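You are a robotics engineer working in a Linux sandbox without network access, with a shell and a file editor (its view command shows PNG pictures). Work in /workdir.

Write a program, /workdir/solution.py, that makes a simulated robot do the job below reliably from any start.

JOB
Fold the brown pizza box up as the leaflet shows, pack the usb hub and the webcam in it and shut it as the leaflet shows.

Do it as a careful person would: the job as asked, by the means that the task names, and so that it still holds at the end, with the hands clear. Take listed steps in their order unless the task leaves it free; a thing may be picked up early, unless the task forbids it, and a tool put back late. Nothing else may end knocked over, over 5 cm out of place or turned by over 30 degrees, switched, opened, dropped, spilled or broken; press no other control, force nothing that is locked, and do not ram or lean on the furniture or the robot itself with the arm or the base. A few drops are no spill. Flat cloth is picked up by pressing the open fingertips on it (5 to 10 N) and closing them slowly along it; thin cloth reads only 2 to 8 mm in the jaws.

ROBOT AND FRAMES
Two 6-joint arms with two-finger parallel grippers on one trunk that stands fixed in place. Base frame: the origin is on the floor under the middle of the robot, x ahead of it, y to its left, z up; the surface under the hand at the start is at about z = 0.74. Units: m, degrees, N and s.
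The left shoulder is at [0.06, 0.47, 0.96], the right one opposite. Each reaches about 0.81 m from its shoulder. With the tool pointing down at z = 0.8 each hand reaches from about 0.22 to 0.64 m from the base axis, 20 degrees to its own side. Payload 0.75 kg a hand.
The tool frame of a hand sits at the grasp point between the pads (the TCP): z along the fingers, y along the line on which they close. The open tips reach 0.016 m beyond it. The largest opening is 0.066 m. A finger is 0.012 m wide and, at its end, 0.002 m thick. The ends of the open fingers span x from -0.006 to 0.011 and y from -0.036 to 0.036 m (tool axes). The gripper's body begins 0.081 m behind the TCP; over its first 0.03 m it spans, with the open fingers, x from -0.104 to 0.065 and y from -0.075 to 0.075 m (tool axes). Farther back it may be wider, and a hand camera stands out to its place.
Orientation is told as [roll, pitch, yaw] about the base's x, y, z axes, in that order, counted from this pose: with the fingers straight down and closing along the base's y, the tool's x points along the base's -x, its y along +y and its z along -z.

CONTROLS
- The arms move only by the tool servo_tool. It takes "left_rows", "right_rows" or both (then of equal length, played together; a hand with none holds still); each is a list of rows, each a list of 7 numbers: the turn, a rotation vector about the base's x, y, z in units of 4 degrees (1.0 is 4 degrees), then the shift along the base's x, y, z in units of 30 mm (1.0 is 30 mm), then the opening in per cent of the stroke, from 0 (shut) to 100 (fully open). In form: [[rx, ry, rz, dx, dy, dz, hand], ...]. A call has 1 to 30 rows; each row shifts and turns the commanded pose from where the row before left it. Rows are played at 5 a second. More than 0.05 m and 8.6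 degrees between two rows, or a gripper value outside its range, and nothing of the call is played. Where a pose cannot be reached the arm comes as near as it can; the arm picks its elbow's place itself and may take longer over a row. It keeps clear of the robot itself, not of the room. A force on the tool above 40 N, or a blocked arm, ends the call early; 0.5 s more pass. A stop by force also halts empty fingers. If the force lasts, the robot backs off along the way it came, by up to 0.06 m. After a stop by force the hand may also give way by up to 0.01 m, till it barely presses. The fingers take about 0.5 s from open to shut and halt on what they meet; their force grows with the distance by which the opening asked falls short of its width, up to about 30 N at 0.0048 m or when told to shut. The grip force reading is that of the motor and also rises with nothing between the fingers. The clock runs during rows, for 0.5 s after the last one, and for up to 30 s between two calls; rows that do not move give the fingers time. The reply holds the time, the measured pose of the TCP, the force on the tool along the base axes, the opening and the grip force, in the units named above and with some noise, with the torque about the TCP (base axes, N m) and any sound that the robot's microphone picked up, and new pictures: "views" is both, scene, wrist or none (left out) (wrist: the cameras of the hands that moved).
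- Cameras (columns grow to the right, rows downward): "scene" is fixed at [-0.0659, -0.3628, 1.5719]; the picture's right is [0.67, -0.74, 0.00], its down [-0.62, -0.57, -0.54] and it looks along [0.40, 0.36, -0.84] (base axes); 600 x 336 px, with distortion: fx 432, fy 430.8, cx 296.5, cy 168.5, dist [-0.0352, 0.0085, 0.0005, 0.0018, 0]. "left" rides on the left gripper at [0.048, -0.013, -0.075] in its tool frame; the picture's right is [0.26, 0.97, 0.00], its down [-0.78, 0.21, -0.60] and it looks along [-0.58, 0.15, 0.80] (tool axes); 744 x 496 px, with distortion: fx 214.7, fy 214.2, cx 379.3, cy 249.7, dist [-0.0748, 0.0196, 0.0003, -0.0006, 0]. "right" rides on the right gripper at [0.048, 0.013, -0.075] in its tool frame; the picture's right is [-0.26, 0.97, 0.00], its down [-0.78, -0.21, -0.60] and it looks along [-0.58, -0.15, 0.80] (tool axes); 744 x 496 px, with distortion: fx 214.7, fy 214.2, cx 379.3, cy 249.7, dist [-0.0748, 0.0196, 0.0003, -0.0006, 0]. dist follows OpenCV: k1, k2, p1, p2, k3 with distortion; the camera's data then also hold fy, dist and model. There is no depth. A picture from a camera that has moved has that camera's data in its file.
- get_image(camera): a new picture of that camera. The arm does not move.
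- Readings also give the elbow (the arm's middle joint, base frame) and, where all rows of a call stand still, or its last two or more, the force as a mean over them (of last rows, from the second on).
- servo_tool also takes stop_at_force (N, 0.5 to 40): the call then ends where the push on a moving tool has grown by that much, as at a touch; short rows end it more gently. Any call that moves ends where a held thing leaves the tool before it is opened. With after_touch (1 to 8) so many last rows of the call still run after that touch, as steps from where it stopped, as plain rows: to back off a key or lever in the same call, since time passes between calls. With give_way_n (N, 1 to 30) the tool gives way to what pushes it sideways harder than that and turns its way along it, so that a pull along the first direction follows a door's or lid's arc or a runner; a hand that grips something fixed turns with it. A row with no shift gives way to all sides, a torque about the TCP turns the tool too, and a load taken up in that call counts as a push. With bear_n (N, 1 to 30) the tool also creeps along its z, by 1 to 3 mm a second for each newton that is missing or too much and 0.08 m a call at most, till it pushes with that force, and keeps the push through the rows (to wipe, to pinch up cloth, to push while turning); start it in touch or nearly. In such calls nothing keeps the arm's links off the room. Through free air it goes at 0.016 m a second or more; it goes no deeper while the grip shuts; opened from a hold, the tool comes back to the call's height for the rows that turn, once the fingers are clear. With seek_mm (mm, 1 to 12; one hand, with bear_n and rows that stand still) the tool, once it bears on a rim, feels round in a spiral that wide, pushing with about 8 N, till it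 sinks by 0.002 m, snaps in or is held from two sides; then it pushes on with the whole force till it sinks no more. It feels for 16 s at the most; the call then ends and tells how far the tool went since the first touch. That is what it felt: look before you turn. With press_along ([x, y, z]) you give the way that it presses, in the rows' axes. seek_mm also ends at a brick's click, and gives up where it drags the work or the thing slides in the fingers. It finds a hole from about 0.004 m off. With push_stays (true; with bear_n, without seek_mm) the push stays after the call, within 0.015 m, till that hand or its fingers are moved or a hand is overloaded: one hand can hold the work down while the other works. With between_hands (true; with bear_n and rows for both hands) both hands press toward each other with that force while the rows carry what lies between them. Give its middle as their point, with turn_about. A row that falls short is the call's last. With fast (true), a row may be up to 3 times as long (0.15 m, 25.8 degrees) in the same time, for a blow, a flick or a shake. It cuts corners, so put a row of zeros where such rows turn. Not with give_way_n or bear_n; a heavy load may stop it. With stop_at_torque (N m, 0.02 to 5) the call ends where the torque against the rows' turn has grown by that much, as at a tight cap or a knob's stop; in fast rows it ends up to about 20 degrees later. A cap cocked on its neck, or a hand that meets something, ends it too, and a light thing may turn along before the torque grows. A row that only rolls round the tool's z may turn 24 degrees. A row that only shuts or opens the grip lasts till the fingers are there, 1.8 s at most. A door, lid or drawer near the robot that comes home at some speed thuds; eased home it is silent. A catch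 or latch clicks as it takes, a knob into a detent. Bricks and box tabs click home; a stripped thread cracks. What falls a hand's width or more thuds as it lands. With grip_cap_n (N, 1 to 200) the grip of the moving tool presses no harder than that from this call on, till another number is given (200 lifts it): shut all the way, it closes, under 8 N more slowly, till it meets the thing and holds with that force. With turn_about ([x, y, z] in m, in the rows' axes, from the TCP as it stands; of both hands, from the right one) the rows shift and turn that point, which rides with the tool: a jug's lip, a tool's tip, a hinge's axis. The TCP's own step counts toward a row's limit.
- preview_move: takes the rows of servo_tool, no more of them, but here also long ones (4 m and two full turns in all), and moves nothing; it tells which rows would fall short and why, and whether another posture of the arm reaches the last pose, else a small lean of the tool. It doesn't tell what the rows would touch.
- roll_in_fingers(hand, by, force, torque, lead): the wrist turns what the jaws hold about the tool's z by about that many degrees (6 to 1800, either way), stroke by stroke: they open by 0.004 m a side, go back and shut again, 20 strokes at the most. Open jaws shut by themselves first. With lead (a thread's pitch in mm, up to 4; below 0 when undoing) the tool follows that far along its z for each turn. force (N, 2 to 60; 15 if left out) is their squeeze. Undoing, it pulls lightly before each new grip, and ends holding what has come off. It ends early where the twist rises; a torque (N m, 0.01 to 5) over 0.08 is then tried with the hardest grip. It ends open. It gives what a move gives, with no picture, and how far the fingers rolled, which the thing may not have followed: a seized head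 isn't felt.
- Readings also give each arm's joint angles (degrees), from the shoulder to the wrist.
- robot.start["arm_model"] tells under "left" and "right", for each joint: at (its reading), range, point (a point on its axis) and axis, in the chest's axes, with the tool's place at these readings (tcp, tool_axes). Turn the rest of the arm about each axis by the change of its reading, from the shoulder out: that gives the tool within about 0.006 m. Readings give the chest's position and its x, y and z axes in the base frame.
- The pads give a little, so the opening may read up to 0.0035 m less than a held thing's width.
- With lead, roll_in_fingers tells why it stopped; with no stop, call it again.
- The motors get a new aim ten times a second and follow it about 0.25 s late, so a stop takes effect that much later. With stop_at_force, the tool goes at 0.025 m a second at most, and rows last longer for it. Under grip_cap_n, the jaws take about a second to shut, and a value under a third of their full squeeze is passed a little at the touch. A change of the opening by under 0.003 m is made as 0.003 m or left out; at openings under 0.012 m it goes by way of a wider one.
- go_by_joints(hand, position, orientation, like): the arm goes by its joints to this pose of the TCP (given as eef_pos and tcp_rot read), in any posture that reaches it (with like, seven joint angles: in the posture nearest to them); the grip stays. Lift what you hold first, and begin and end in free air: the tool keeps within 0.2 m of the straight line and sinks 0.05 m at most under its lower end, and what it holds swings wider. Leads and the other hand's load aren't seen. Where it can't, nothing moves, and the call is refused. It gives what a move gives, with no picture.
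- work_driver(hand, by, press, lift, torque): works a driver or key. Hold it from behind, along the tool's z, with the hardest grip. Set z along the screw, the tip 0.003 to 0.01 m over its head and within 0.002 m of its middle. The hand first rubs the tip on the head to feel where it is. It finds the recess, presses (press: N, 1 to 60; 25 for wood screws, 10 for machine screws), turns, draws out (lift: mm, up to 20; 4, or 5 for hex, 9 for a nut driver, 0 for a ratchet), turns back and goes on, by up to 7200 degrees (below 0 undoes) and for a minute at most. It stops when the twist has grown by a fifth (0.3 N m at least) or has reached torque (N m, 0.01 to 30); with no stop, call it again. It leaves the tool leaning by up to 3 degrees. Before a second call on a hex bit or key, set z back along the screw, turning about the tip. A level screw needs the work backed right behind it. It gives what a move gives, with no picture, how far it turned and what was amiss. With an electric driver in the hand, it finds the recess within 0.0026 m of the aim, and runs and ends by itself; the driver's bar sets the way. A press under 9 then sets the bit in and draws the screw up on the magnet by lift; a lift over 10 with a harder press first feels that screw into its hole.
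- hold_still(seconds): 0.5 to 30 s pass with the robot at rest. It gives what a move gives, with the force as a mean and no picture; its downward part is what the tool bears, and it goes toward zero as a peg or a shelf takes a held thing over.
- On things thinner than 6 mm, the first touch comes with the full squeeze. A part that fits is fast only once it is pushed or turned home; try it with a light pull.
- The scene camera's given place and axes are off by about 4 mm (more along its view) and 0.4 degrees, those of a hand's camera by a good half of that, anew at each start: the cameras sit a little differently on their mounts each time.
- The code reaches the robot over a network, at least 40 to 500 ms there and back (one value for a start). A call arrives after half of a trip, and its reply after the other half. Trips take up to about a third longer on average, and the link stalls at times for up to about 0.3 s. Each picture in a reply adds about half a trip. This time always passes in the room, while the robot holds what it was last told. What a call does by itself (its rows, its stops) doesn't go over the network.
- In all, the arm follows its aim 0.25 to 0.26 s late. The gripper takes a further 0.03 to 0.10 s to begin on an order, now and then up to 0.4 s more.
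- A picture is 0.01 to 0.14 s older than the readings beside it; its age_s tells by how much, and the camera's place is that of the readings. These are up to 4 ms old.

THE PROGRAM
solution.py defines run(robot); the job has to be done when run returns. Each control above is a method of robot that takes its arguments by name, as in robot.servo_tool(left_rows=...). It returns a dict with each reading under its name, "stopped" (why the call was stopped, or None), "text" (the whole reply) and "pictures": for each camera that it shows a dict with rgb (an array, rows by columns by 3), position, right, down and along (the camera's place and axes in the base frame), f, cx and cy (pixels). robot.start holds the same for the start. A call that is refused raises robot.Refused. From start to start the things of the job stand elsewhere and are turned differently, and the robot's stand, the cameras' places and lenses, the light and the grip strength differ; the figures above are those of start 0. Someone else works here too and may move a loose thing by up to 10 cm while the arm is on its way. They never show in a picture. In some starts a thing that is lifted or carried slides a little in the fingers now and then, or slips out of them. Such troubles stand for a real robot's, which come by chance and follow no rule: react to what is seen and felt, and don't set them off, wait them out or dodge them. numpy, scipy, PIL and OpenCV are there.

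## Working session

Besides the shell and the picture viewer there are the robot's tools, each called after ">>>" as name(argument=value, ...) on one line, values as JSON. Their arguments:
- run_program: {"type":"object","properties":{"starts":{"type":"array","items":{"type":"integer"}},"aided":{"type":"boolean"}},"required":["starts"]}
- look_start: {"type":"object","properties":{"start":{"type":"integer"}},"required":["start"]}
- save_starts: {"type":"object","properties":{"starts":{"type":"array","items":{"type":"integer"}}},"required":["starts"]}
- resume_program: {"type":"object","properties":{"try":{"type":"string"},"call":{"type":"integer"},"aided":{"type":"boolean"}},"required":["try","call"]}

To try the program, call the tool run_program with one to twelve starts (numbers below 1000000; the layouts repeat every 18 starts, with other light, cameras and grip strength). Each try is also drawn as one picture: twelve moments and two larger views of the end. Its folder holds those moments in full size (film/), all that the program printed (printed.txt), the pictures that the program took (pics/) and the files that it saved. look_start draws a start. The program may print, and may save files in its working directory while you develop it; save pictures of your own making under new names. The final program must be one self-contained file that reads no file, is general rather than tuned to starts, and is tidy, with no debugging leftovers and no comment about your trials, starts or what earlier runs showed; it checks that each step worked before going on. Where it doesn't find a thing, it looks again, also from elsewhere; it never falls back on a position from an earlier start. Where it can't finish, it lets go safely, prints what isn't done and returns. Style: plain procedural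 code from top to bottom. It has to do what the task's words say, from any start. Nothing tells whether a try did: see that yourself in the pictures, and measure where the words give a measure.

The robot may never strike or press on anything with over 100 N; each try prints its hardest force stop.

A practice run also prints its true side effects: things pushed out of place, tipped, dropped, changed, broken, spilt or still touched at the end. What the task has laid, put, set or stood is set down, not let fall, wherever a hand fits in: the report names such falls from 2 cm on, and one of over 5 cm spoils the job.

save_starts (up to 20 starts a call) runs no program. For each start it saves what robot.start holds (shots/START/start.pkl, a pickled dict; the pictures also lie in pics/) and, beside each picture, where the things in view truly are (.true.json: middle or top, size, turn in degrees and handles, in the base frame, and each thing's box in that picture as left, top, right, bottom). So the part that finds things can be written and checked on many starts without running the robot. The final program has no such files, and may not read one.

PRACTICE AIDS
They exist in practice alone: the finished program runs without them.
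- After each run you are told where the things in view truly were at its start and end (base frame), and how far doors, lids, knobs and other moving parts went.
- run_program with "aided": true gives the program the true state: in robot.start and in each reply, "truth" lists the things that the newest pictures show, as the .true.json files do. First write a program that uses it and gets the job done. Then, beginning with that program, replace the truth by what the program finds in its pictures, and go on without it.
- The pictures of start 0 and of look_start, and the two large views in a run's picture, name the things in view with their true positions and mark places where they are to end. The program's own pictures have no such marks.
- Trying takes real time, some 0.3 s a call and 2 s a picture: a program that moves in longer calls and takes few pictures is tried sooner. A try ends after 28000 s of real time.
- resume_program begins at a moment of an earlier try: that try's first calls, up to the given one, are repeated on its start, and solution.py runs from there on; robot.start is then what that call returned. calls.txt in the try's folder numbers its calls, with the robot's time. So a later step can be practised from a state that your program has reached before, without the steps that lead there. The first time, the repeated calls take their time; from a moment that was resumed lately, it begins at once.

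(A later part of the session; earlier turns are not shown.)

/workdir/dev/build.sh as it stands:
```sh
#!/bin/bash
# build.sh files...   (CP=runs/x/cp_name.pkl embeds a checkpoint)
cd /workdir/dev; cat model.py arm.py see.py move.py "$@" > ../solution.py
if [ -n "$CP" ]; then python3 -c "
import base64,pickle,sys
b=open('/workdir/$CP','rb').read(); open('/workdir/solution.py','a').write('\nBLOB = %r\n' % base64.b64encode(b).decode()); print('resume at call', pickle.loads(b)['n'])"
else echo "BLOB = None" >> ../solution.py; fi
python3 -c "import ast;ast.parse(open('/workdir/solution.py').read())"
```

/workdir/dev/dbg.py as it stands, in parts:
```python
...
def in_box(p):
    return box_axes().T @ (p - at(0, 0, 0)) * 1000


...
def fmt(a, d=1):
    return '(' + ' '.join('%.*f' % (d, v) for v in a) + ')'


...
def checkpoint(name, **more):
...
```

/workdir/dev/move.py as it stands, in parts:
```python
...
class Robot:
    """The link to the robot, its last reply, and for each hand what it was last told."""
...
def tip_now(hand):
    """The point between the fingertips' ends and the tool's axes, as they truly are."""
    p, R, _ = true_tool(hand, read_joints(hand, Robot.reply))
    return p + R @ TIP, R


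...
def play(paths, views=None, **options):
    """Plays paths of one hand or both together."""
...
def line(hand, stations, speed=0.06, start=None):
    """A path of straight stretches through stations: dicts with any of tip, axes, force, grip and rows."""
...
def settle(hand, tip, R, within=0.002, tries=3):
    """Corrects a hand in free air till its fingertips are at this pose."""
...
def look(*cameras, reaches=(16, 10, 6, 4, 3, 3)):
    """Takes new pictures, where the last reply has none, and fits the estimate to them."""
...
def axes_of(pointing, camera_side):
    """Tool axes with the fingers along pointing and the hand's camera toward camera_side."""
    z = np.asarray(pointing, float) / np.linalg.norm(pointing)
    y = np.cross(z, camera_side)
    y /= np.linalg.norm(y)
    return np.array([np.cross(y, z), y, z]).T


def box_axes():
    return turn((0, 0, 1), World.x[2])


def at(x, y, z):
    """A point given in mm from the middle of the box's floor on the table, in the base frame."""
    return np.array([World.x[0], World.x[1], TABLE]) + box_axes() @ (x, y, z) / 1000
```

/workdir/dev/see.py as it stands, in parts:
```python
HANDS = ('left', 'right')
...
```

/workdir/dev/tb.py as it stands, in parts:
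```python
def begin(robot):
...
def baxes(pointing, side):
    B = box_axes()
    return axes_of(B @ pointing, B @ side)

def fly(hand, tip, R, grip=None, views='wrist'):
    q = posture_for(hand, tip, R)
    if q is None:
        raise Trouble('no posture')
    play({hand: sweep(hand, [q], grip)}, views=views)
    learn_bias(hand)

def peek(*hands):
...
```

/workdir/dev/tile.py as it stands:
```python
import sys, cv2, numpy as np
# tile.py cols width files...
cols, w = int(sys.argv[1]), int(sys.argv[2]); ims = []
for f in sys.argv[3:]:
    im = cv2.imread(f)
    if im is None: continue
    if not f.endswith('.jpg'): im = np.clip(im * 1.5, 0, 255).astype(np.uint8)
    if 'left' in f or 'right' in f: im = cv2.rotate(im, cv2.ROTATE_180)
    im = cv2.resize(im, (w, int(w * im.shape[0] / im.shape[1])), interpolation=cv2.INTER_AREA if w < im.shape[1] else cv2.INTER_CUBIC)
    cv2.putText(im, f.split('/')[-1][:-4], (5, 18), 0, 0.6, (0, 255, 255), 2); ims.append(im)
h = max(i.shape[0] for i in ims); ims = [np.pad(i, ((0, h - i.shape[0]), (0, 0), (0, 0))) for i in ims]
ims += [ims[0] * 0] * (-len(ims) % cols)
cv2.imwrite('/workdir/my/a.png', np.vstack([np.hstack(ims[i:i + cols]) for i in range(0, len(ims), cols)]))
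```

```bash
cd /workdir; head -52 runs/008_start12/printed.txt | cut -c1-200; python3 dev/tile.py 3 620 runs/008_start12/v00{7,8,9}_left.jpg runs/008_start12/v01{0,1,5}_left.jpg
```

```text
  look 1 ['scene'] agree 264/731 box (358.0 83.4 -5.3) {} TRUE {'box': (0.358, 0.087, 0.741, -5.0, 0)}
  look 2 ['left'] agree 327/684 box (358.4 84.3 -5.3) {} TRUE {'box': (0.358, 0.087, 0.741, -5.0, 0)}
  look 3 ['right'] agree 202/435 box (359.1 84.4 -5.2) {} TRUE {'box': (0.358, 0.087, 0.741, -5.0, 0)}
#1   6.4s l tip (102.6 61.9 108.5) miss (-2.4 1.9 -1.5) F (3 -1 2) w 66.1 q (26 43 67 36 77 -76) 
  look 4 ['left'] agree 198/423 box (358.3 84.4 -5.2) {} TRUE {'box': (0.358, 0.087, 0.741, -5.0, 0)}
#2  10.5s r tip (-14.1 -28.8 70.7) miss (-4.1 -3.8 -9.3) F (-5 -8 3) w 66.1 q (56 40 84 36 30 -60) 
  look 5 ['right'] agree 213/521 box (358.7 85.7 -5.2) {} TRUE {'box': (0.358, 0.087, 0.741, -5.0, 0)}
#3  12.3s r tip (-9.1 -1.4 18.8) miss (0.9 -1.4 -1.2) F (-5 -8 3) w 66.1 q (57 50 76 38 27 -61) 
  look 6 ['right'] agree 151/481 box (358.8 85.8 -5.2) {} TRUE {'box': (0.358, 0.087, 0.741, -5.0, 0)}
#4  13.4s r tip (-10.3 -0.3 14.6) miss (-0.3 -0.3 -0.4) F (-6 -8 5) w 66.1 q (57 51 75 37 27 -60) 
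#5  16.0s r tip (-9.2 0.7 7.1) miss (0.8 0.7 3.1) F (3 4 20) w 65.8 q (58 52 75 36 26 -59) 
#6  18.2s l tip (106.5 35.7 29.0) miss (-2.9 0.7 -0.5) F (-11 6 3) w 66.1 q (29 53 65 37 69 -80) 
  look 7 ['left'] agree 134/408 box (358.9 85.7 -5.2) {} TRUE {'box': (0.358, 0.088, 0.741, -5.0, 0)}
#7  19.3s l tip (108.8 32.2 23.9) miss (-0.6 -2.8 2.4) F (-11 5 5) w 66.1 q (29 54 64 37 68 -80) 
#8  20.1s l tip (109.3 32.2 23.5) miss (-0.1 -2.8 1.9) F (-11 5 9) w 66.1 q (29 54 64 37 68 -80) 
#9  20.9s l tip (109.4 32.8 22.5) miss (-0.0 -2.2 1.0) F (-2 -2 8) w 66.1 q (29 54 64 37 68 -80) 
== checkpoint a at call 9
#10  22.0s l tip (108.0 35.9 12.6) miss (-1.4 0.9 1.1) F (2 -2 15) w 64.7 q (29 55 64 37 68 -81) 
     pad (139.6 35.9 3.1)
  look 8 ['left'] agree 125/413 box (359.1 85.9 -5.2) {} TRUE {'box': (0.358, 0.087, 0.741, -5.0, 0)}
#11  24.1s l tip (101.7 39.3 12.7) miss (0.8 4.2 0.2) F (14 -6 1) w 66.1 q (29 54 68 38 66 -82) 
     pad (133.3 39.3 3.2)
  look 9 ['left'] agree 124/419 box (359.1 85.8 -5.2) {} TRUE {'box': (0.358, 0.087, 0.741, -5.0, 0)}
#12  25.5s l tip (99.0 40.1 14.7) miss (-1.1 5.1 -6.7) F (17 -9 -6) w 66.1 q (29 53 68 38 67 -82) 
     pad (130.6 40.1 5.1)
  look 10 ['left'] agree 124/423 box (358.9 85.9 -5.0) {'side+': 2} TRUE {'box': (0.358, 0.088, 0.741, -5.0, 0), 'side+': 1.7}
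#13  26.9s l tip (96.8 43.0 20.3) miss (-1.0 7.9 -9.6) F (17 -8 -8) w 66.1 q (29 52 69 37 67 -81) 
     pad (128.4 42.9 10.8)
  look 11 ['left'] agree 131/424 box (357.6 86.3 -4.1) {'side+': 7} TRUE {'box': (0.357, 0.089, 0.741, -4.0, 0), 'side+': 7.6}
#14  28.4s l tip (84.2 39.7 26.8) miss (-9.9 4.1 -11.2) F (12 -7 -4) w 66.1 q (30 50 72 37 67 -81) 
     pad (115.8 39.1 17.3)
  look 12 ['left'] agree 120/426 box (356.0 87.3 -3.0) {} TRUE {'box': (0.355, 0.09, 0.741, -3.0, 0)}
#15  29.9s l tip (80.1 40.7 33.6) miss (-8.8 4.5 -11.7) F (13 -6 -4) w 66.1 q (30 48 74 37 67 -81) 
     pad (111.7 39.5 24.1)
  look 13 ['left'] agree 118/433 box (356.0 87.9 -3.0) {} TRUE {'box': (0.355, 0.09, 0.741, -3.0, 0)}
#16  31.8s l tip (106.5 44.4 33.5) miss (0.1 8.2 -6.0) F (-10 5 3) w 66.1 q (28 51 69 37 68 -80) 
     pad (138.1 43.2 24.0)
  look 14 ['left'] agree 136/421 box (355.8 88.5 -3.0) {} TRUE {'box': (0.355, 0.09, 0.741, -3.0, 0)}
#17  34.0s l tip (108.3 43.4 13.2) miss (1.9 7.2 -4.3) F (-4 2 3) w 66.1 q (28 53 69 38 66 -82) 
     pad (139.9 42.2 3.7)
== checkpoint b at call 17
#18  35.8s l tip (90.5 54.0 24.1) miss (17.1 17.8 -3.4) F (19 -6 -6) w 66.1 q (28 47 78 39 62 -84) 
     pad (122.1 52.8 14.6)
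  look 15 ['left'] agree 126/435 box (350.2 92.8 -0.1) {'side+': 13} TRUE {'box': (0.35, 0.093, 0.741, 0.0, 0), 'side+': 12.8}
#19  37.4s l tip (109.7 46.5 14.4) miss (1.1 8.7 -5.1) F (-11 6 3) w 66.1 q (27 51 72 38 66 -83) 
     pad (141.1 43.7 4.9)
  look 16 ['left'] agree 131/438 box (349.9 92.9 0.0) {} TRUE {'box': (0.35, 0.093, 0.741, 0.0, 0)}
#20  40.2s l tip (61.2 46.5 30.1) miss (2.6 8.6 -4.4) F (10 -5 -4) w 66.1 q (29 42 87 41 60 -86) 
     pad (92.6 43.6 20.6)
  look 17 ['left'] agree 122/453 box (350.3 92.9 0.1) {} TRUE {'box': (0.35, 0.093, 0.741, 0.0, 0)}
#21  42.0s l tip (94.6 46.4 22.1) miss (1.0 8.5 -4.4) F (-10 4 2) w 66.1 q (28 48 77 38 64 -84) 
     pad (126.0 43.5 12.6)
```

View /workdir/my/a.png

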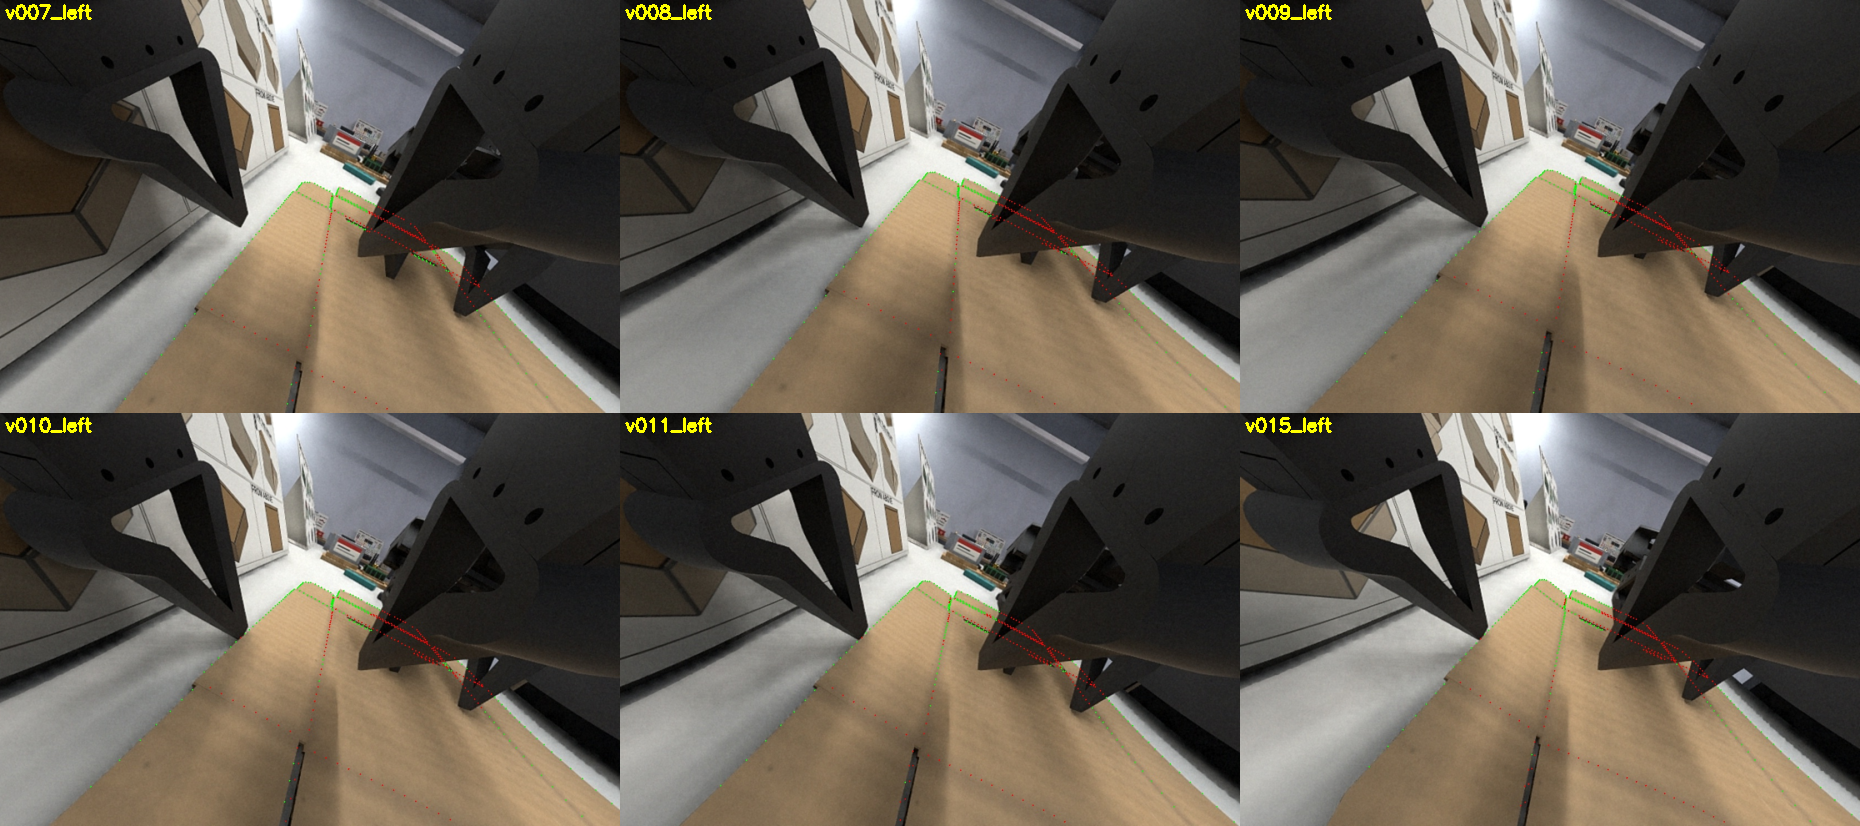

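```bash
cd /workdir/dev; cat > t5.py <<'E'

def main(robot):
    begin(robot)
    R = baxes((0, 0, -1), (0, 1, 0))
    fly('left', at(60, 40, 120), R); look('left')
    fly('left', at(105, 0, 40), R); look('left')
    checkpoint('a')
    rest(robot)

def rest(robot):
    B = box_axes(); O = at(0, 0, 0)
    def pose(tilt, gap, x=72, z=3):
        t = math.radians(tilt)
        R = axes_of(B @ (math.sin(t), 0, -math.cos(t)), B @ (0, 1, 0))
        return dict(tip=O + B @ (x + gap / 2 * math.cos(t), 0, z + gap / 2 * math.sin(t)) / 1000, axes=R)
    state = dict(force=np.zeros(3))
    def go(stations, speed=0.03, views='wrist', **kw):
        path = line('left', stations, speed=speed, start=(Robot.aim['left'], state['force'], Robot.grip['left']))
        state['force'] = path[-1][1]
        play({'left': path}, views=views, **kw)
        tip, R = tip_now('left'); out = R[:, 1] * np.sign(R[:, 1] @ B[:, 0]); w = Robot.reply['left_gripper_width']
        print('     inner', fmt(in_box(tip - out * w / 2)), 'outer', fmt(in_box(tip + out * w / 2)), 'tilt %.1f' % math.degrees(math.asin(out[2])), 'gf', Robot.reply['left_gripper_force'])
        if views: peek('left')
    p = pose(-3.5, 66, z=13)
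    go([p]); settle('left', p['tip'], p['axes'])
    go([pose(-3.5, 66), dict(force=(0, 0, -12), rows=3)])
    go([dict(grip=56 / 0.66, rows=3)])
    go([dict(pose(-1, 56, x=77), force=(0, 0, -16), rows=2)], views=None)
    go([dict(grip=0, rows=3)], grip_cap_n=7)
    go([pose(t, 55, x=77) for t in (5, 10, 15)], speed=0.08)
    go([pose(t, 55, x=77) for t in (20, 25, 30)], speed=0.08)
    go([pose(t, 55, x=77) for t in (35, 40, 45)], speed=0.08)
    go([dict(grip=100, rows=2), dict(pose(45, 66, x=77, z=8), force=(0, 0, 0)), pose(0, 66, x=77, z=8)], speed=0.08, grip_cap_n=200)
    checkpoint('b')
E
./build.sh dbg.py tb.py t5.py
```

```text
(no output)
```

>>> run_program(starts=[12], aided=true)

```text
start 12: the program ran to its end; ended at 33 s after 12 calls; force stops 0; side effects: none; picture: runs/009_start12/film.png
truly, at the start (base frame, m): brown pizza box middle [0.358, 0.087, 0.741], turned -5.0 degrees; usb hub middle [0.35, -0.286, 0.748], turned -26.0 degrees; brown pizza box inside top [0.358, 0.088, 0.743], turned -5.0 degrees; webcam middle [0.286, -0.18, 0.749], turned -42.0 degrees; brown pizza box front wall middle [0.349, -0.02, 0.741], turned to -0.0 degrees (shut 90.0, open 0.0); brown pizza box left side middle [0.251, 0.096, 0.741], turned to -0.0 degrees (shut 90.0, open 0.0); brown pizza box wall top middle [0.346, -0.049, 0.741], turned to -0.0 degrees (shut 90.0, open 0.0); brown pizza box right side middle [0.465, 0.077, 0.741], turned to -0.0 degrees (shut 90.0, open 0.0); brown pizza box left front ear middle [0.242, -0.011, 0.741], turned to -0.0 degrees (shut 90.0, open 0.0); brown pizza box inner wall middle [0.344, -0.077, 0.741], turned to -0.0 degrees (shut 90.0, open 0.0); brown pizza box back wall middle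 [0.368, 0.194, 0.741], turned to -0.0 degrees (shut 90.0, open 0.0); brown pizza box right front ear middle [0.455, -0.03, 0.741], turned to -0.0 degrees (shut 90.0, open 0.0); brown pizza box left back ear middle [0.261, 0.202, 0.741], turned to 0.0 degrees (shut 90.0, open 0.0); brown pizza box right back ear middle [0.474, 0.184, 0.741], turned to 0.0 degrees (shut 90.0, open 0.0); hard disk middle [0.405, -0.398, 0.789], turned -90.0 degrees; leaflet middle [0.625, 0.015, 0.873], turned -89.0 degrees
truly, at the end (base frame, m): brown pizza box middle [0.35, 0.088, 0.742], turned -4.0 degrees; usb hub middle [0.35, -0.286, 0.748], turned -26.0 degrees; brown pizza box inside top [0.35, 0.09, 0.743], turned -4.0 degrees; webcam middle [0.286, -0.18, 0.749], turned -42.0 degrees; brown pizza box right side middle [0.457, 0.081, 0.742], turned to 0.7 degrees (shut 90.0, open 0.0); brown pizza box right front ear middle [0.45, -0.026, 0.742], turned to 0.4 degrees (shut 90.0, open 0.0); brown pizza box right back ear middle [0.464, 0.188, 0.742], turned to 0.1 degrees (shut 90.0, open 0.0); brown pizza box front wall middle [0.343, -0.019, 0.742], turned to 0.2 degrees (shut 90.0, open 0.0); leaflet middle [0.625, 0.015, 0.873], turned -89.0 degrees; brown pizza box back wall middle [0.357, 0.195, 0.742], turned to 0.0 degrees (shut 90.0, open 0.0); brown pizza box wall top middle [0.341, -0.047, 0.742], turned to -0.0 degrees (shut 90.0, open 0.0); brown pizza box inner wall middle [0.339, -0.076, 0.742], turned to -0.0 degrees (shut 90.0, open 0.0); brown pizza box right lid wing middle [0.461, 0.294, 0.742], turned to 0.2 degrees (shut 90.0, open 0.0); brown pizza box left side middle [0.243, 0.095, 0.741], turned to -0.0 degrees (shut 90.0, open 0.0); brown pizza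 box left front ear middle [0.236, -0.012, 0.742], turned to 0.0 degrees (shut 90.0, open 0.0); brown pizza box lid middle [0.364, 0.297, 0.742], turned to -0.0 degrees (shut 90.0, open 0.0)
truly, parts that move: brown pizza box front wall turns from 90 (shut) to 0 (open) degrees: -0 at the start, -0 to 0.2 on the way, 0.2 at the end; brown pizza box left side turns from 90 (shut) to 0 (open) degrees: -0 at the start, -0 to -0 on the way, -0 at the end; brown pizza box wall top turns from 90 (shut) to 0 (open) degrees: -0 at the start, -0 to -0 on the way, -0 at the end; brown pizza box right side turns from 90 (shut) to 0 (open) degrees: -0 at the start, -0 to 13.2 on the way, 0.7 at the end; brown pizza box left front ear turns from 90 (shut) to 0 (open) degrees: -0 at the start, -0 to -0 on the way, 0 at the end; brown pizza box inner wall turns from 90 (shut) to 0 (open) degrees: -0 at the start, -0 to -0 on the way, -0 at the end; brown pizza box back wall turns from 90 (shut) to 0 (open) degrees: -0 at the start, -0 to 0.1 on the way, 0 at the end; brown pizza box right front ear turns from 90 (shut) to 0 (open) degrees: -0 at the start, -0 to 0.4 on the way, 0.4 at the end
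58, 0.087, 0.741, -5.0, 0)}
== checkpoint a at call 2
#3  10.1s l tip (104.4 -2.6 9.8) miss (-0.5 -2.6 -1.1) F (-13 11 2) w 66.1 q (44 61 46 2 75 -53) 
     inner (71.4 -2.4 11.7) outer (137.4 -2.8 8.0) tilt -3.3 gf 0.1
  look 6 ['left'] agree 75/336 box (358.9 84.4 -5.2) {} TRUE {'box': (0.358, 0.087, 0.741, -5.0, 0)}
#4  11.4s l tip (105.2 -0.0 10.0) miss (0.2 -0.1 -1.0) F (12 -12 -4) w 66.1 q (44 60 47 3 76 -53) 
#5  13.0s l tip (105.1 0.5 0.7) miss (0.1 0.4 -0.3) F (-1 1 17) w 65.8 q (44 61 48 3 74 -53) 
     inner (72.3 0.5 2.6) outer (138.0 0.6 -1.1) tilt -3.2 gf 0.0
  look 7 ['left'] agree 75/328 box (358.9 84.2 -5.3) {} TRUE {'box': (0.358, 0.087, 0.741, -5.0, 0)}
#6  14.6s l tip (107.3 1.4 0.6) miss (2.3 1.0 -0.5) F (4 -3 15) w 56.8 q (44 61 48 2 73 -53) 
     inner (78.9 1.5 2.0) outer (135.6 1.4 -0.8) tilt -2.8 gf 3.8
  look 8 ['left'] agree 71/327 box (359.2 84.4 -5.2) {} TRUE {'box': (0.359, 0.087, 0.741, -5.0, 0)}
#7  15.8s l tip (105.9 2.1 1.5) miss (1.1 2.0 -1.0) F (12 -12 10) w 55.1 q (44 59 52 1 70 -52) 
     inner (78.3 1.7 1.9) outer (133.4 2.4 1.1) tilt -0.9 gf 0.2
#8  21.8s l tip (103.9 2.2 1.6) miss (-0.9 2.1 -0.9) F (10 -9 11) w 51.6 q (44 58 52 1 70 -52) 
     inner (78.1 1.9 2.1) outer (129.7 2.5 1.2) tilt -1.0 gf 8.4
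  look 9 ['left'] agree 67/323 box (358.9 84.4 -5.1) {} TRUE {'box': (0.358, 0.087, 0.741, -5.0, 0)}
#9  23.9s l tip (99.7 4.2 8.2) miss (-3.9 4.3 -1.9) F (11 -10 11) w 50.8 q (48 49 72 -10 49 -41) 
     inner (75.0 3.7 2.6) outer (124.5 4.8 13.8) tilt 12.8 gf 4.6
  look 10 ['left'] agree 66/291 box (354.2 87.6 -4.3) {'side+': 13} TRUE {'box': (0.354, 0.088, 0.741, -4.0, 0), 'side+': 13.2}
#10  26.0s l tip (92.5 1.8 8.8) miss (-13.3 6.2 -8.0) F (4 -3 10) w 26.1 q (52 44 86 -32 36 -18) 
     inner (80.8 1.4 3.1) outer (104.3 2.1 14.5) tilt 25.8 gf 0.0
  look 11 ['left'] agree 62/281 box (355.0 87.5 -4.3) {} TRUE {'box': (0.356, 0.088, 0.741, -4.0, 0)}
#11  28.1s l tip (81.9 2.1 3.0) miss (-18.8 6.5 -19.4) F (4 -3 8) w 0.0 q (57 43 95 -65 32 18) 
     inner (81.9 2.1 3.0) outer (81.9 2.1 3.0) tilt 38.3 gf 0.0
  look 12 ['left'] agree 22/266 box (355.1 87.2 -4.1) {} TRUE {'box': (0.358, 0.088, 0.741, -3.0, 0)}
#12  33.0s l tip (114.8 -3.1 9.7) miss (0.8 1.4 1.7) F (-11 11 1) w 65.8 q (44 59 50 1 71 -52) 
     inner (81.9 -2.6 9.7) outer (147.7 -3.6 9.6) tilt -0.1 gf 0.0
  look 13 ['left'] agree 72/316 box (350.7 87.9 -4.0) {'side+': 1} TRUE {'box': (0.35, 0.088, 0.742, -4.0, 0), 'side+': 0.7}
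== checkpoint b at call 12
```

```bash
cd /workdir; ls runs/009_start12/pics | tr '\n' ' '; cat > dev/crop.py <<'E'
import sys, cv2, numpy as np
# crop.py cols x0 y0 x1 y1 scale gain files...
cols=int(sys.argv[1]); x0,y0,x1,y1=map(int,sys.argv[2:6]); s=float(sys.argv[6]); g=float(sys.argv[7]); ims=[]
for f in sys.argv[8:]:
    im=cv2.imread(f)
    if 'left' in f or 'right' in f: im=cv2.rotate(im,cv2.ROTATE_180)
    im=(255*np.clip(im[y0:y1,x0:x1]/255*g,0,1)**0.7).astype(np.uint8)
    im=cv2.resize(im,None,fx=s,fy=s,interpolation=cv2.INTER_CUBIC); cv2.putText(im,f.split('/')[-1][:-4],(5,18),0,0.6,(0,255,255),2); ims.append(im)
ims+=[ims[0]*0]*(-len(ims)%cols)
cv2.imwrite('/workdir/my/a.png',np.vstack([np.hstack(ims[i:i+cols]) for i in range(0,len(ims),cols)]))
E
python3 dev/crop.py 2 230 180 500 340 3.4 1.3 runs/009_start12/pics/00{5,6,8,9}_left.png
```

```text
000_left.json 000_left.png 000_right.json 000_right.png 000_scene.json 000_scene.png 001_left.json 001_left.png 003_left.json 003_left.png 004_left.json 004_left.png 007_left.json 007_left.png 008_left.json 008_left.png 010_left.json 010_left.png 012_left.json 012_left.png 013_left.json 013_left.png 014_left.json 014_left.png 016_left.json 016_left.png [ WARN:0@0.021] global loadsave.cpp:275 findDecoder imread_('runs/009_start12/pics/005_left.png'): can't open/read file: check file path/integrity
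Traceback (most recent call last):
  File "/workdir/dev/crop.py", line 7, in <module>
    im=(255*np.clip(im[y0:y1,x0:x1]/255*g,0,1)**0.7).astype(np.uint8)
                    ~~^^^^^^^^^^^^^
TypeError: 'NoneType' object is not subscriptable
```

View /workdir/my/a.png

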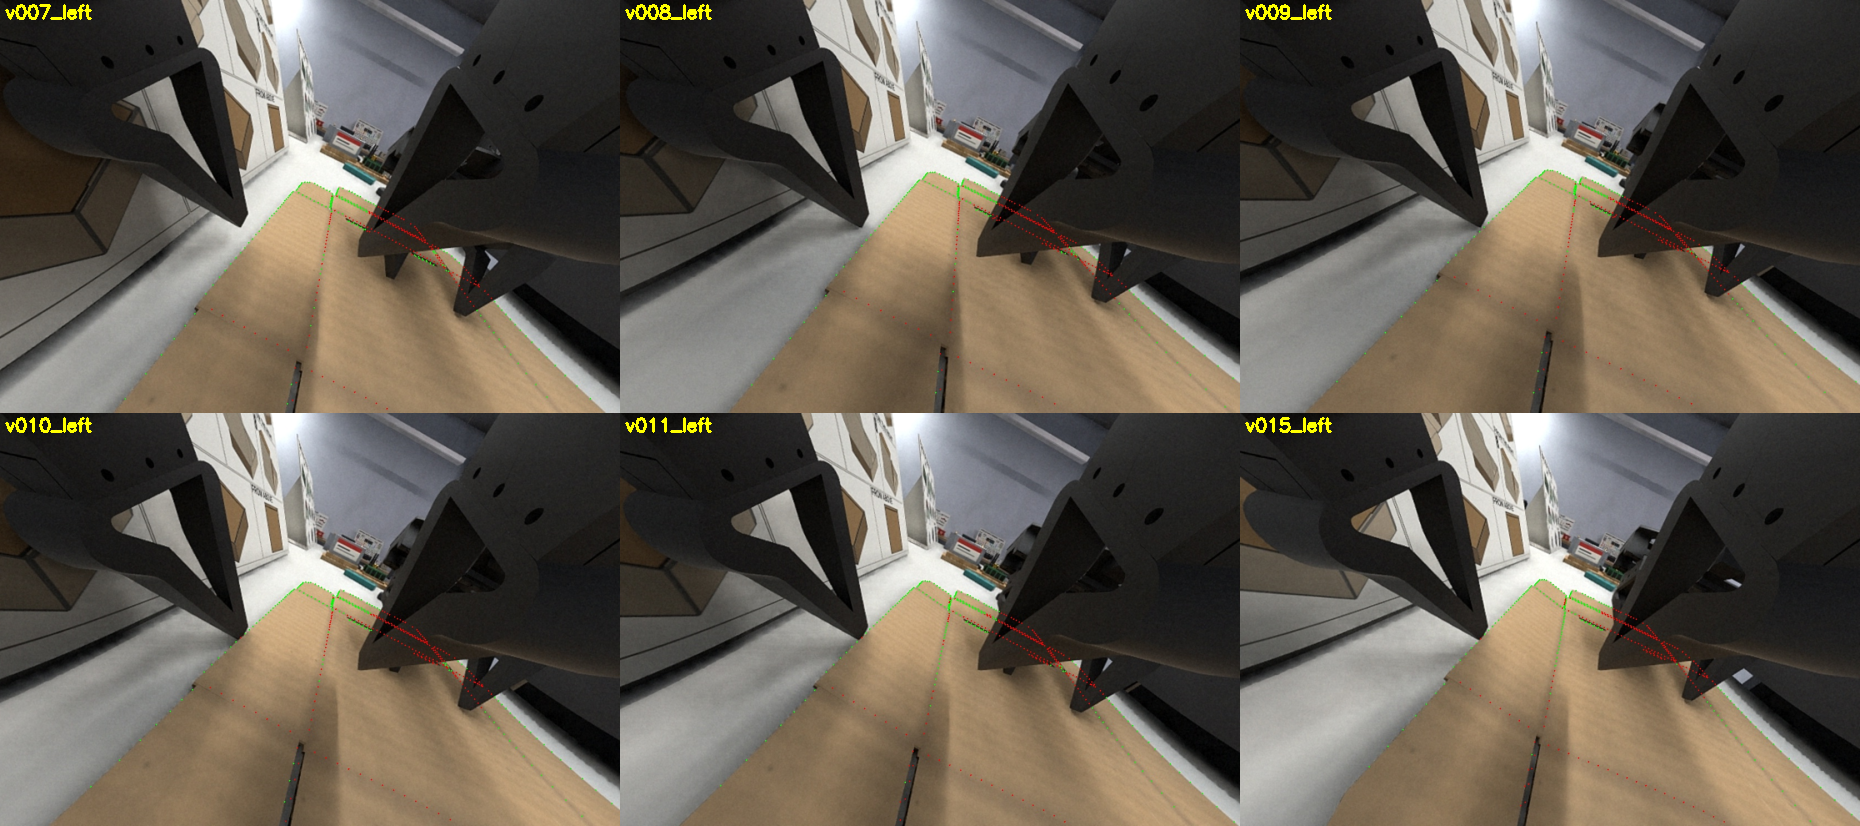

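```bash
cd /workdir; python3 dev/crop.py 2 230 180 500 340 3.4 1.3 runs/009_start12/pics/0{07,10,12,13}_left.png
```

```text
(no output)
```

View /workdir/my/a.png

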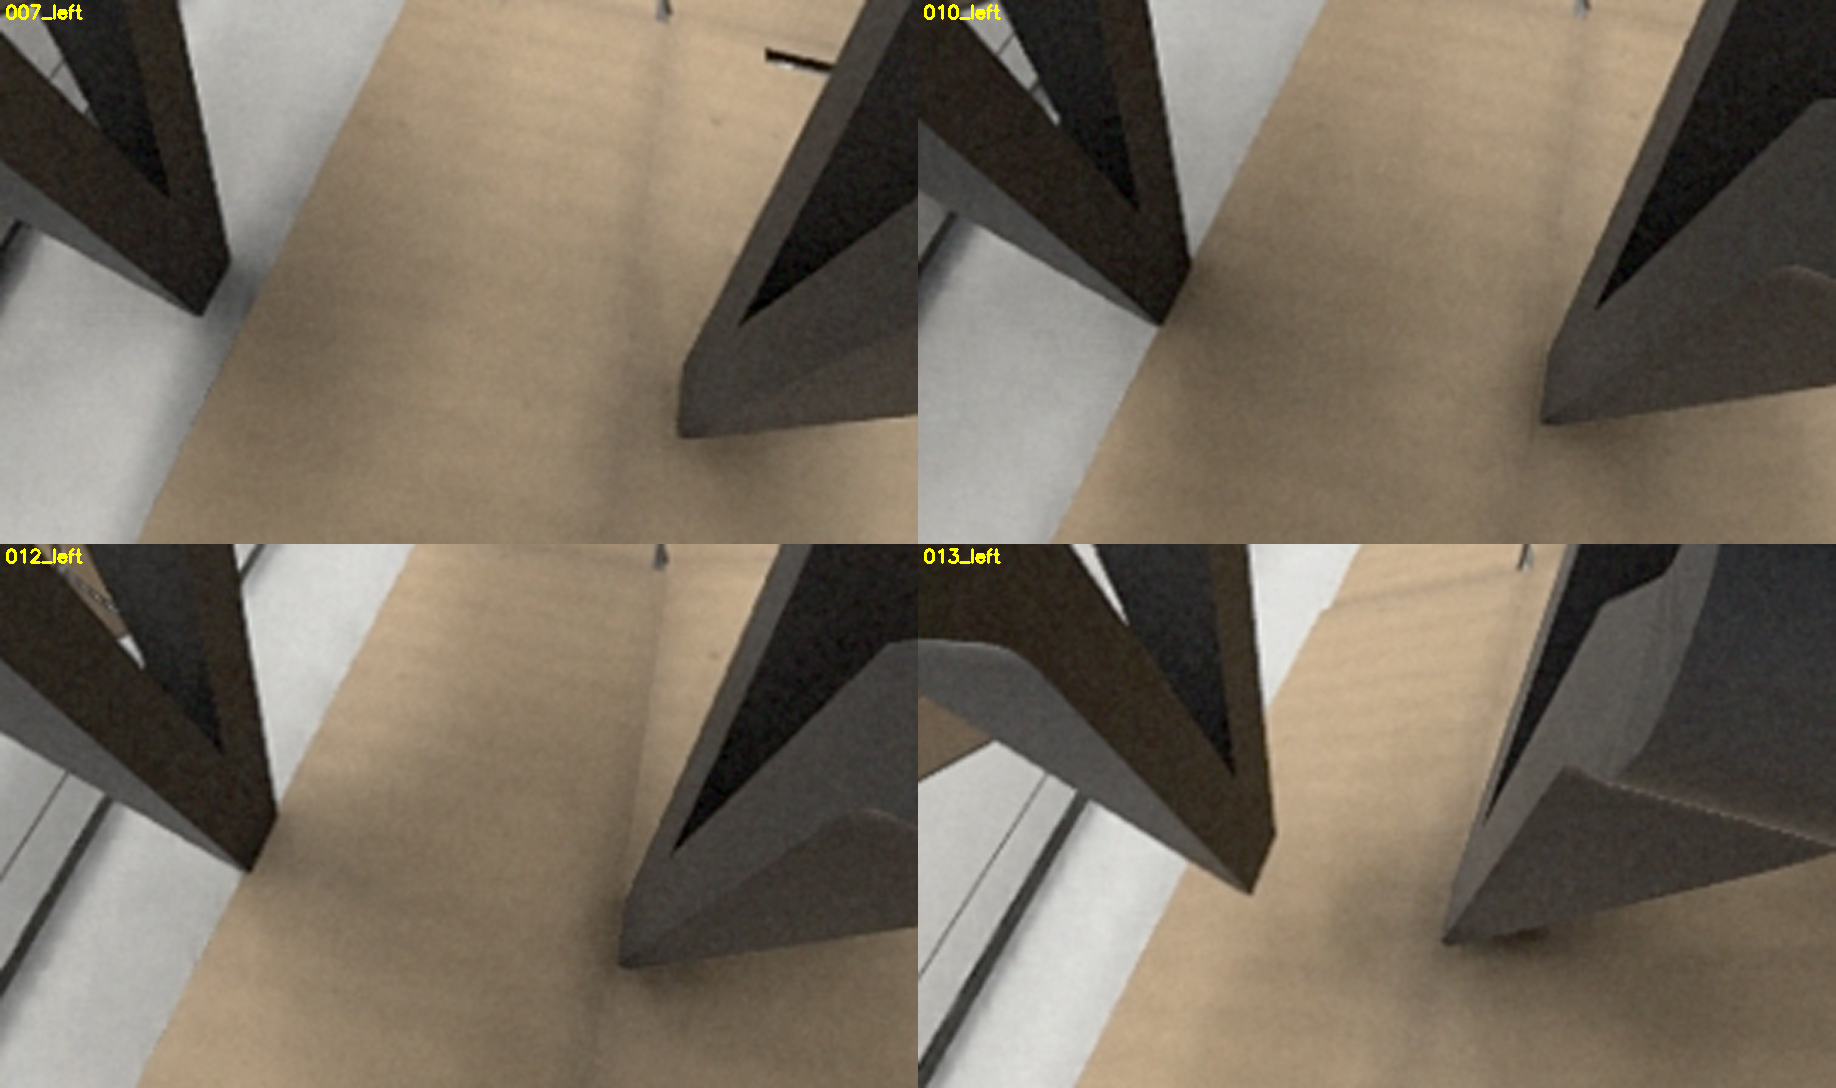

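```bash
cd /workdir/dev; python3 - <<'E'
s=open('t5.py').read()
a=s.index("    p = pose(-3.5")
s=s[:a]+'''    p = pose(-4, 66, z=13, x=69)
    go([p]); settle('left', p['tip'], p['axes'])
    go([pose(-4, 66, x=69), dict(force=(0, 0, -12), rows=3), dict(grip=58 / 0.66, rows=2), dict(force=(0, 0, -22), rows=2)])
    go([dict(grip=0, rows=3)], grip_cap_n=10)
    go([pose(t, 55, x=75) for t in (2, 8, 14, 20, 26)], speed=0.12)
    go([pose(t, 55, x=75) for t in (32, 38, 44)], speed=0.12)
    go([dict(grip=100, rows=2), dict(pose(45, 66, x=77, z=8), force=(0, 0, 0)), pose(0, 66, x=77, z=8)], speed=0.08, grip_cap_n=200)
    checkpoint('b')
'''
open('t5.py','w').write(s)
E
CP=runs/009_start12/cp_a.pkl ./build.sh dbg.py tb.py t5.py
```

```text
resume at call 2
```

>>> resume_program(try="runs/009_start12", call=2, aided=true)

```text
start 12: the program ran to its end; ended at 28 s after 8 calls; force stops 0; side effects: none; picture: runs/010_start12/film.png
truly, at the start (base frame, m): brown pizza box middle [0.358, 0.087, 0.741], turned -5.0 degrees; usb hub middle [0.35, -0.286, 0.748], turned -26.0 degrees; brown pizza box inside top [0.358, 0.088, 0.743], turned -5.0 degrees; webcam middle [0.286, -0.18, 0.749], turned -42.0 degrees; brown pizza box front wall middle [0.349, -0.02, 0.741], turned to -0.0 degrees (shut 90.0, open 0.0); brown pizza box left side middle [0.251, 0.096, 0.741], turned to -0.0 degrees (shut 90.0, open 0.0); brown pizza box wall top middle [0.346, -0.049, 0.741], turned to -0.0 degrees (shut 90.0, open 0.0); brown pizza box right side middle [0.465, 0.077, 0.741], turned to -0.0 degrees (shut 90.0, open 0.0); brown pizza box left front ear middle [0.242, -0.011, 0.741], turned to -0.0 degrees (shut 90.0, open 0.0); brown pizza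 box inner wall middle [0.344, -0.077, 0.741], turned to -0.0 degrees (shut 90.0, open 0.0); brown pizza box back wall middle [0.368, 0.194, 0.741], turned to -0.0 degrees (shut 90.0, open 0.0); brown pizza box right front ear middle [0.455, -0.03, 0.741], turned to -0.0 degrees (shut 90.0, open 0.0); brown pizza box left back ear middle [0.261, 0.202, 0.741], turned to 0.0 degrees (shut 90.0, open 0.0); brown pizza box right back ear middle [0.474, 0.184, 0.741], turned to 0.0 degrees (shut 90.0, open 0.0); hard disk middle [0.405, -0.398, 0.789], turned -90.0 degrees; leaflet middle [0.625, 0.015, 0.873], turned -89.0 degrees
truly, at the end (base frame, m): brown pizza box middle [0.344, 0.088, 0.741], turned -2.0 degrees; usb hub middle [0.35, -0.286, 0.748], turned -26.0 degrees; brown pizza box inside top [0.344, 0.089, 0.743], turned -2.0 degrees; webcam middle [0.286, -0.18, 0.749], turned -42.0 degrees; brown pizza box right side middle [0.45, 0.084, 0.749], turned to 16.1 degrees (shut 90.0, open 0.0); brown pizza box right front ear middle [0.446, -0.023, 0.749], turned to -0.0 degrees (shut 90.0, open 0.0); brown pizza box right back ear middle [0.454, 0.191, 0.749], turned to 0.1 degrees (shut 90.0, open 0.0); brown pizza box front wall middle [0.34, -0.02, 0.742], turned to 0.5 degrees (shut 90.0, open 0.0); leaflet middle [0.625, 0.015, 0.873], turned -89.0 degrees; brown pizza box back wall middle [0.348, 0.195, 0.742], turned to 0.0 degrees (shut 90.0, open 0.0); brown pizza box wall top middle [0.34, -0.048, 0.742], turned to -0.1 degrees (shut 90.0, open 0.0); brown pizza box inner wall middle [0.339, -0.077, 0.742], turned to -0.0 degrees (shut 90.0, open 0.0); brown pizza box right lid wing middle [0.448, 0.297, 0.742], turned to 0.1 degrees (shut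 90.0, open 0.0); brown pizza box left side middle [0.237, 0.091, 0.742], turned to 0.2 degrees (shut 90.0, open 0.0); brown pizza box left front ear middle [0.234, -0.016, 0.742], turned to 0.4 degrees (shut 90.0, open 0.0); brown pizza box lid middle [0.351, 0.297, 0.742], turned to -0.0 degrees (shut 90.0, open 0.0)
truly, parts that move: brown pizza box front wall turns from 90 (shut) to 0 (open) degrees: -0 at the start, -0 to 0.5 on the way, 0.5 at the end; brown pizza box left side turns from 90 (shut) to 0 (open) degrees: -0 at the start, -0 to 0.2 on the way, 0.2 at the end; brown pizza box wall top turns from 90 (shut) to 0 (open) degrees: -0 at the start, -0.1 to -0 on the way, -0.1 at the end; brown pizza box right side turns from 90 (shut) to 0 (open) degrees: -0 at the start, -0 to 41.6 on the way, 16.1 at the end; brown pizza box left front ear turns from 90 (shut) to 0 (open) degrees: -0 at the start, -0 to 0.4 on the way, 0.4 at the end; brown pizza box inner wall turns from 90 (shut) to 0 (open) degrees: -0 at the start, -0 to -0 on the way, -0 at the end; brown pizza box back wall turns from 90 (shut) to 0 (open) degrees: -0 at the start, -0 to 0.1 on the way, 0 at the end; brown pizza box right front ear turns from 90 (shut) to 0 (open) degrees: -0 at the start, -0 to -0 on the way, -0 at the end
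#3   9.8s l tip (101.8 -2.7 9.7) miss (-0.1 -2.7 -1.0) F (-13 12 2) w 66.1 q (44 61 46 3 76 -53) 
     inner (68.8 -2.6 11.9) outer (134.8 -2.8 7.4) tilt -4.0 gf 0.1
  look 6 ['left'] agree 75/339 box (358.9 84.4 -5.3) {} TRUE {'box': (0.358, 0.087, 0.741, -5.0, 0)}
#4  11.0s l tip (102.6 0.4 7.0) miss (0.6 0.2 -3.7) F (14 -14 -5) w 66.1 q (44 60 47 3 75 -53) 
#5  11.9s l tip (102.0 1.3 10.2) miss (-0.0 1.1 -0.5) F (14 -13 -4) w 66.1 q (44 60 48 3 75 -53) 
#6  14.5s l tip (104.8 1.2 -0.1) miss (2.9 1.0 -0.8) F (4 -5 27) w 58.0 q (44 61 48 2 73 -53) 
     inner (75.9 1.5 1.3) outer (133.8 0.8 -1.5) tilt -2.7 gf 0.8
  look 7 ['left'] agree 70/328 box (358.8 84.2 -5.3) {} TRUE {'box': (0.358, 0.087, 0.741, -5.0, 0)}
#7  20.7s l tip (104.6 1.7 0.0) miss (2.5 1.2 -0.8) F (8 -8 27) w 54.5 q (44 61 48 2 73 -53) 
     inner (77.4 2.0 1.3) outer (131.8 1.4 -1.3) tilt -2.7 gf 9.2
  look 8 ['left'] agree 69/329 box (360.0 84.1 -5.2) {} TRUE {'box': (0.359, 0.087, 0.741, -5.0, 0)}
#8  22.6s l tip (90.1 7.4 13.0) miss (-8.6 7.0 -2.1) F (11 -7 17) w 52.2 q (51 44 83 -24 38 -26) 
     inner (66.0 6.2 3.1) outer (114.2 8.6 22.8) tilt 22.2 gf 8.9
  look 9 ['left'] agree 81/277 box (349.0 87.5 -2.1) {'side+': 26} TRUE {'box': (0.349, 0.088, 0.741, -2.0, 0), 'side+': 26.4}
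#9  24.5s l tip (98.0 0.4 18.8) miss (-6.7 8.3 -3.3) F (13 -10 21) w 49.3 q (56 41 95 -63 31 16) 
     inner (78.7 -0.3 3.5) outer (117.3 1.1 34.1) tilt 38.4 gf 7.6
  look 10 ['left'] agree 83/248 box (348.3 87.0 -1.8) {'side+': 42} TRUE {'box': (0.348, 0.088, 0.741, -1.0, 0), 'side+': 41.6}
#10  28.3s l tip (120.4 -9.2 13.3) miss (-0.2 -0.6 5.3) F (-10 11 2) w 66.1 q (45 58 51 0 70 -52) 
     inner (87.4 -7.1 13.0) outer (153.3 -11.4 13.6) tilt 0.6 gf 0.0
  look 11 ['left'] agree 71/314 box (346.0 87.4 -2.1) {'front': 1, 'side+': 16} TRUE {'box': (0.344, 0.088, 0.741, -2.0, 0), 'side+': 16.1}
== checkpoint b at call 10
```

```bash
cd /workdir/dev; cat > t6.py <<'E'

def rest(robot):
    forces = {h: np.zeros(3) for h in HANDS}
    def go(hand, stations, speed=0.04, views='wrist', **kw):
        path = line(hand, stations, speed=speed, start=(Robot.aim[hand], forces[hand], Robot.grip[hand]))
        forces[hand] = path[-1][1]
        play({hand: path}, views=views, **kw)
        if views: peek(hand)
    def pad(x, z, r=20, y=20):
        t = math.radians(r)
        return dict(tip=at(x - 33 * math.cos(t), y, z + 33 * math.sin(t)), axes=baxes((-math.sin(t), 0, -math.cos(t)), (0, 1, 0)))
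    go('left', [pad(140, 10, 5), pad(138, 4)])
    go('left', [pad(122, 6)])
    go('left', [pad(118, 20)])
    go('left', [pad(112, 35)])
    go('left', [pad(100, 40)])
    go('left', [pad(135, 15), pad(135, 8, y=40)])
    Rr = baxes((0, 0.6, -0.8), (0, -1, 0))
    fly('right', at(-20, -25, 80), Rr); peek('right')
    go('right', [dict(tip=at(-20, -10, 15), axes=Rr)], views=None)
    go('right', [dict(tip=at(-20, -10, 6)), dict(force=(0, 0, -20), rows=3)], views=None)
    checkpoint('c')
    go('left', [pad(120, 8, y=40), pad(115, 20, y=40)], views=None)
    for x, z, r in ((100, 30, 20), (88, 33, 10), (78, 33, 0), (68, 30, 0), (58, 25, 0)):
        go('left', [pad(x, z, r, y=40)])
        go('left', [pad(x + 35, z - 8, r, y=40)])
    Robot.reply = Robot.link.hold_still(seconds=20); peek('left')
    checkpoint('d')
E
CP=runs/010_start12/cp_b.pkl ./build.sh dbg.py tb.py t6.py; cat ../runs/010_start12/calls.txt
```

```text
resume at call 10
1 6.0 s servo_tool
2 8.0 s servo_tool
3 9.8 s servo_tool
4 11.0 s servo_tool
5 11.9 s servo_tool
6 14.5 s servo_tool
7 20.7 s servo_tool
8 22.6 s servo_tool
9 24.5 s servo_tool
10 28.3 s servo_tool
```

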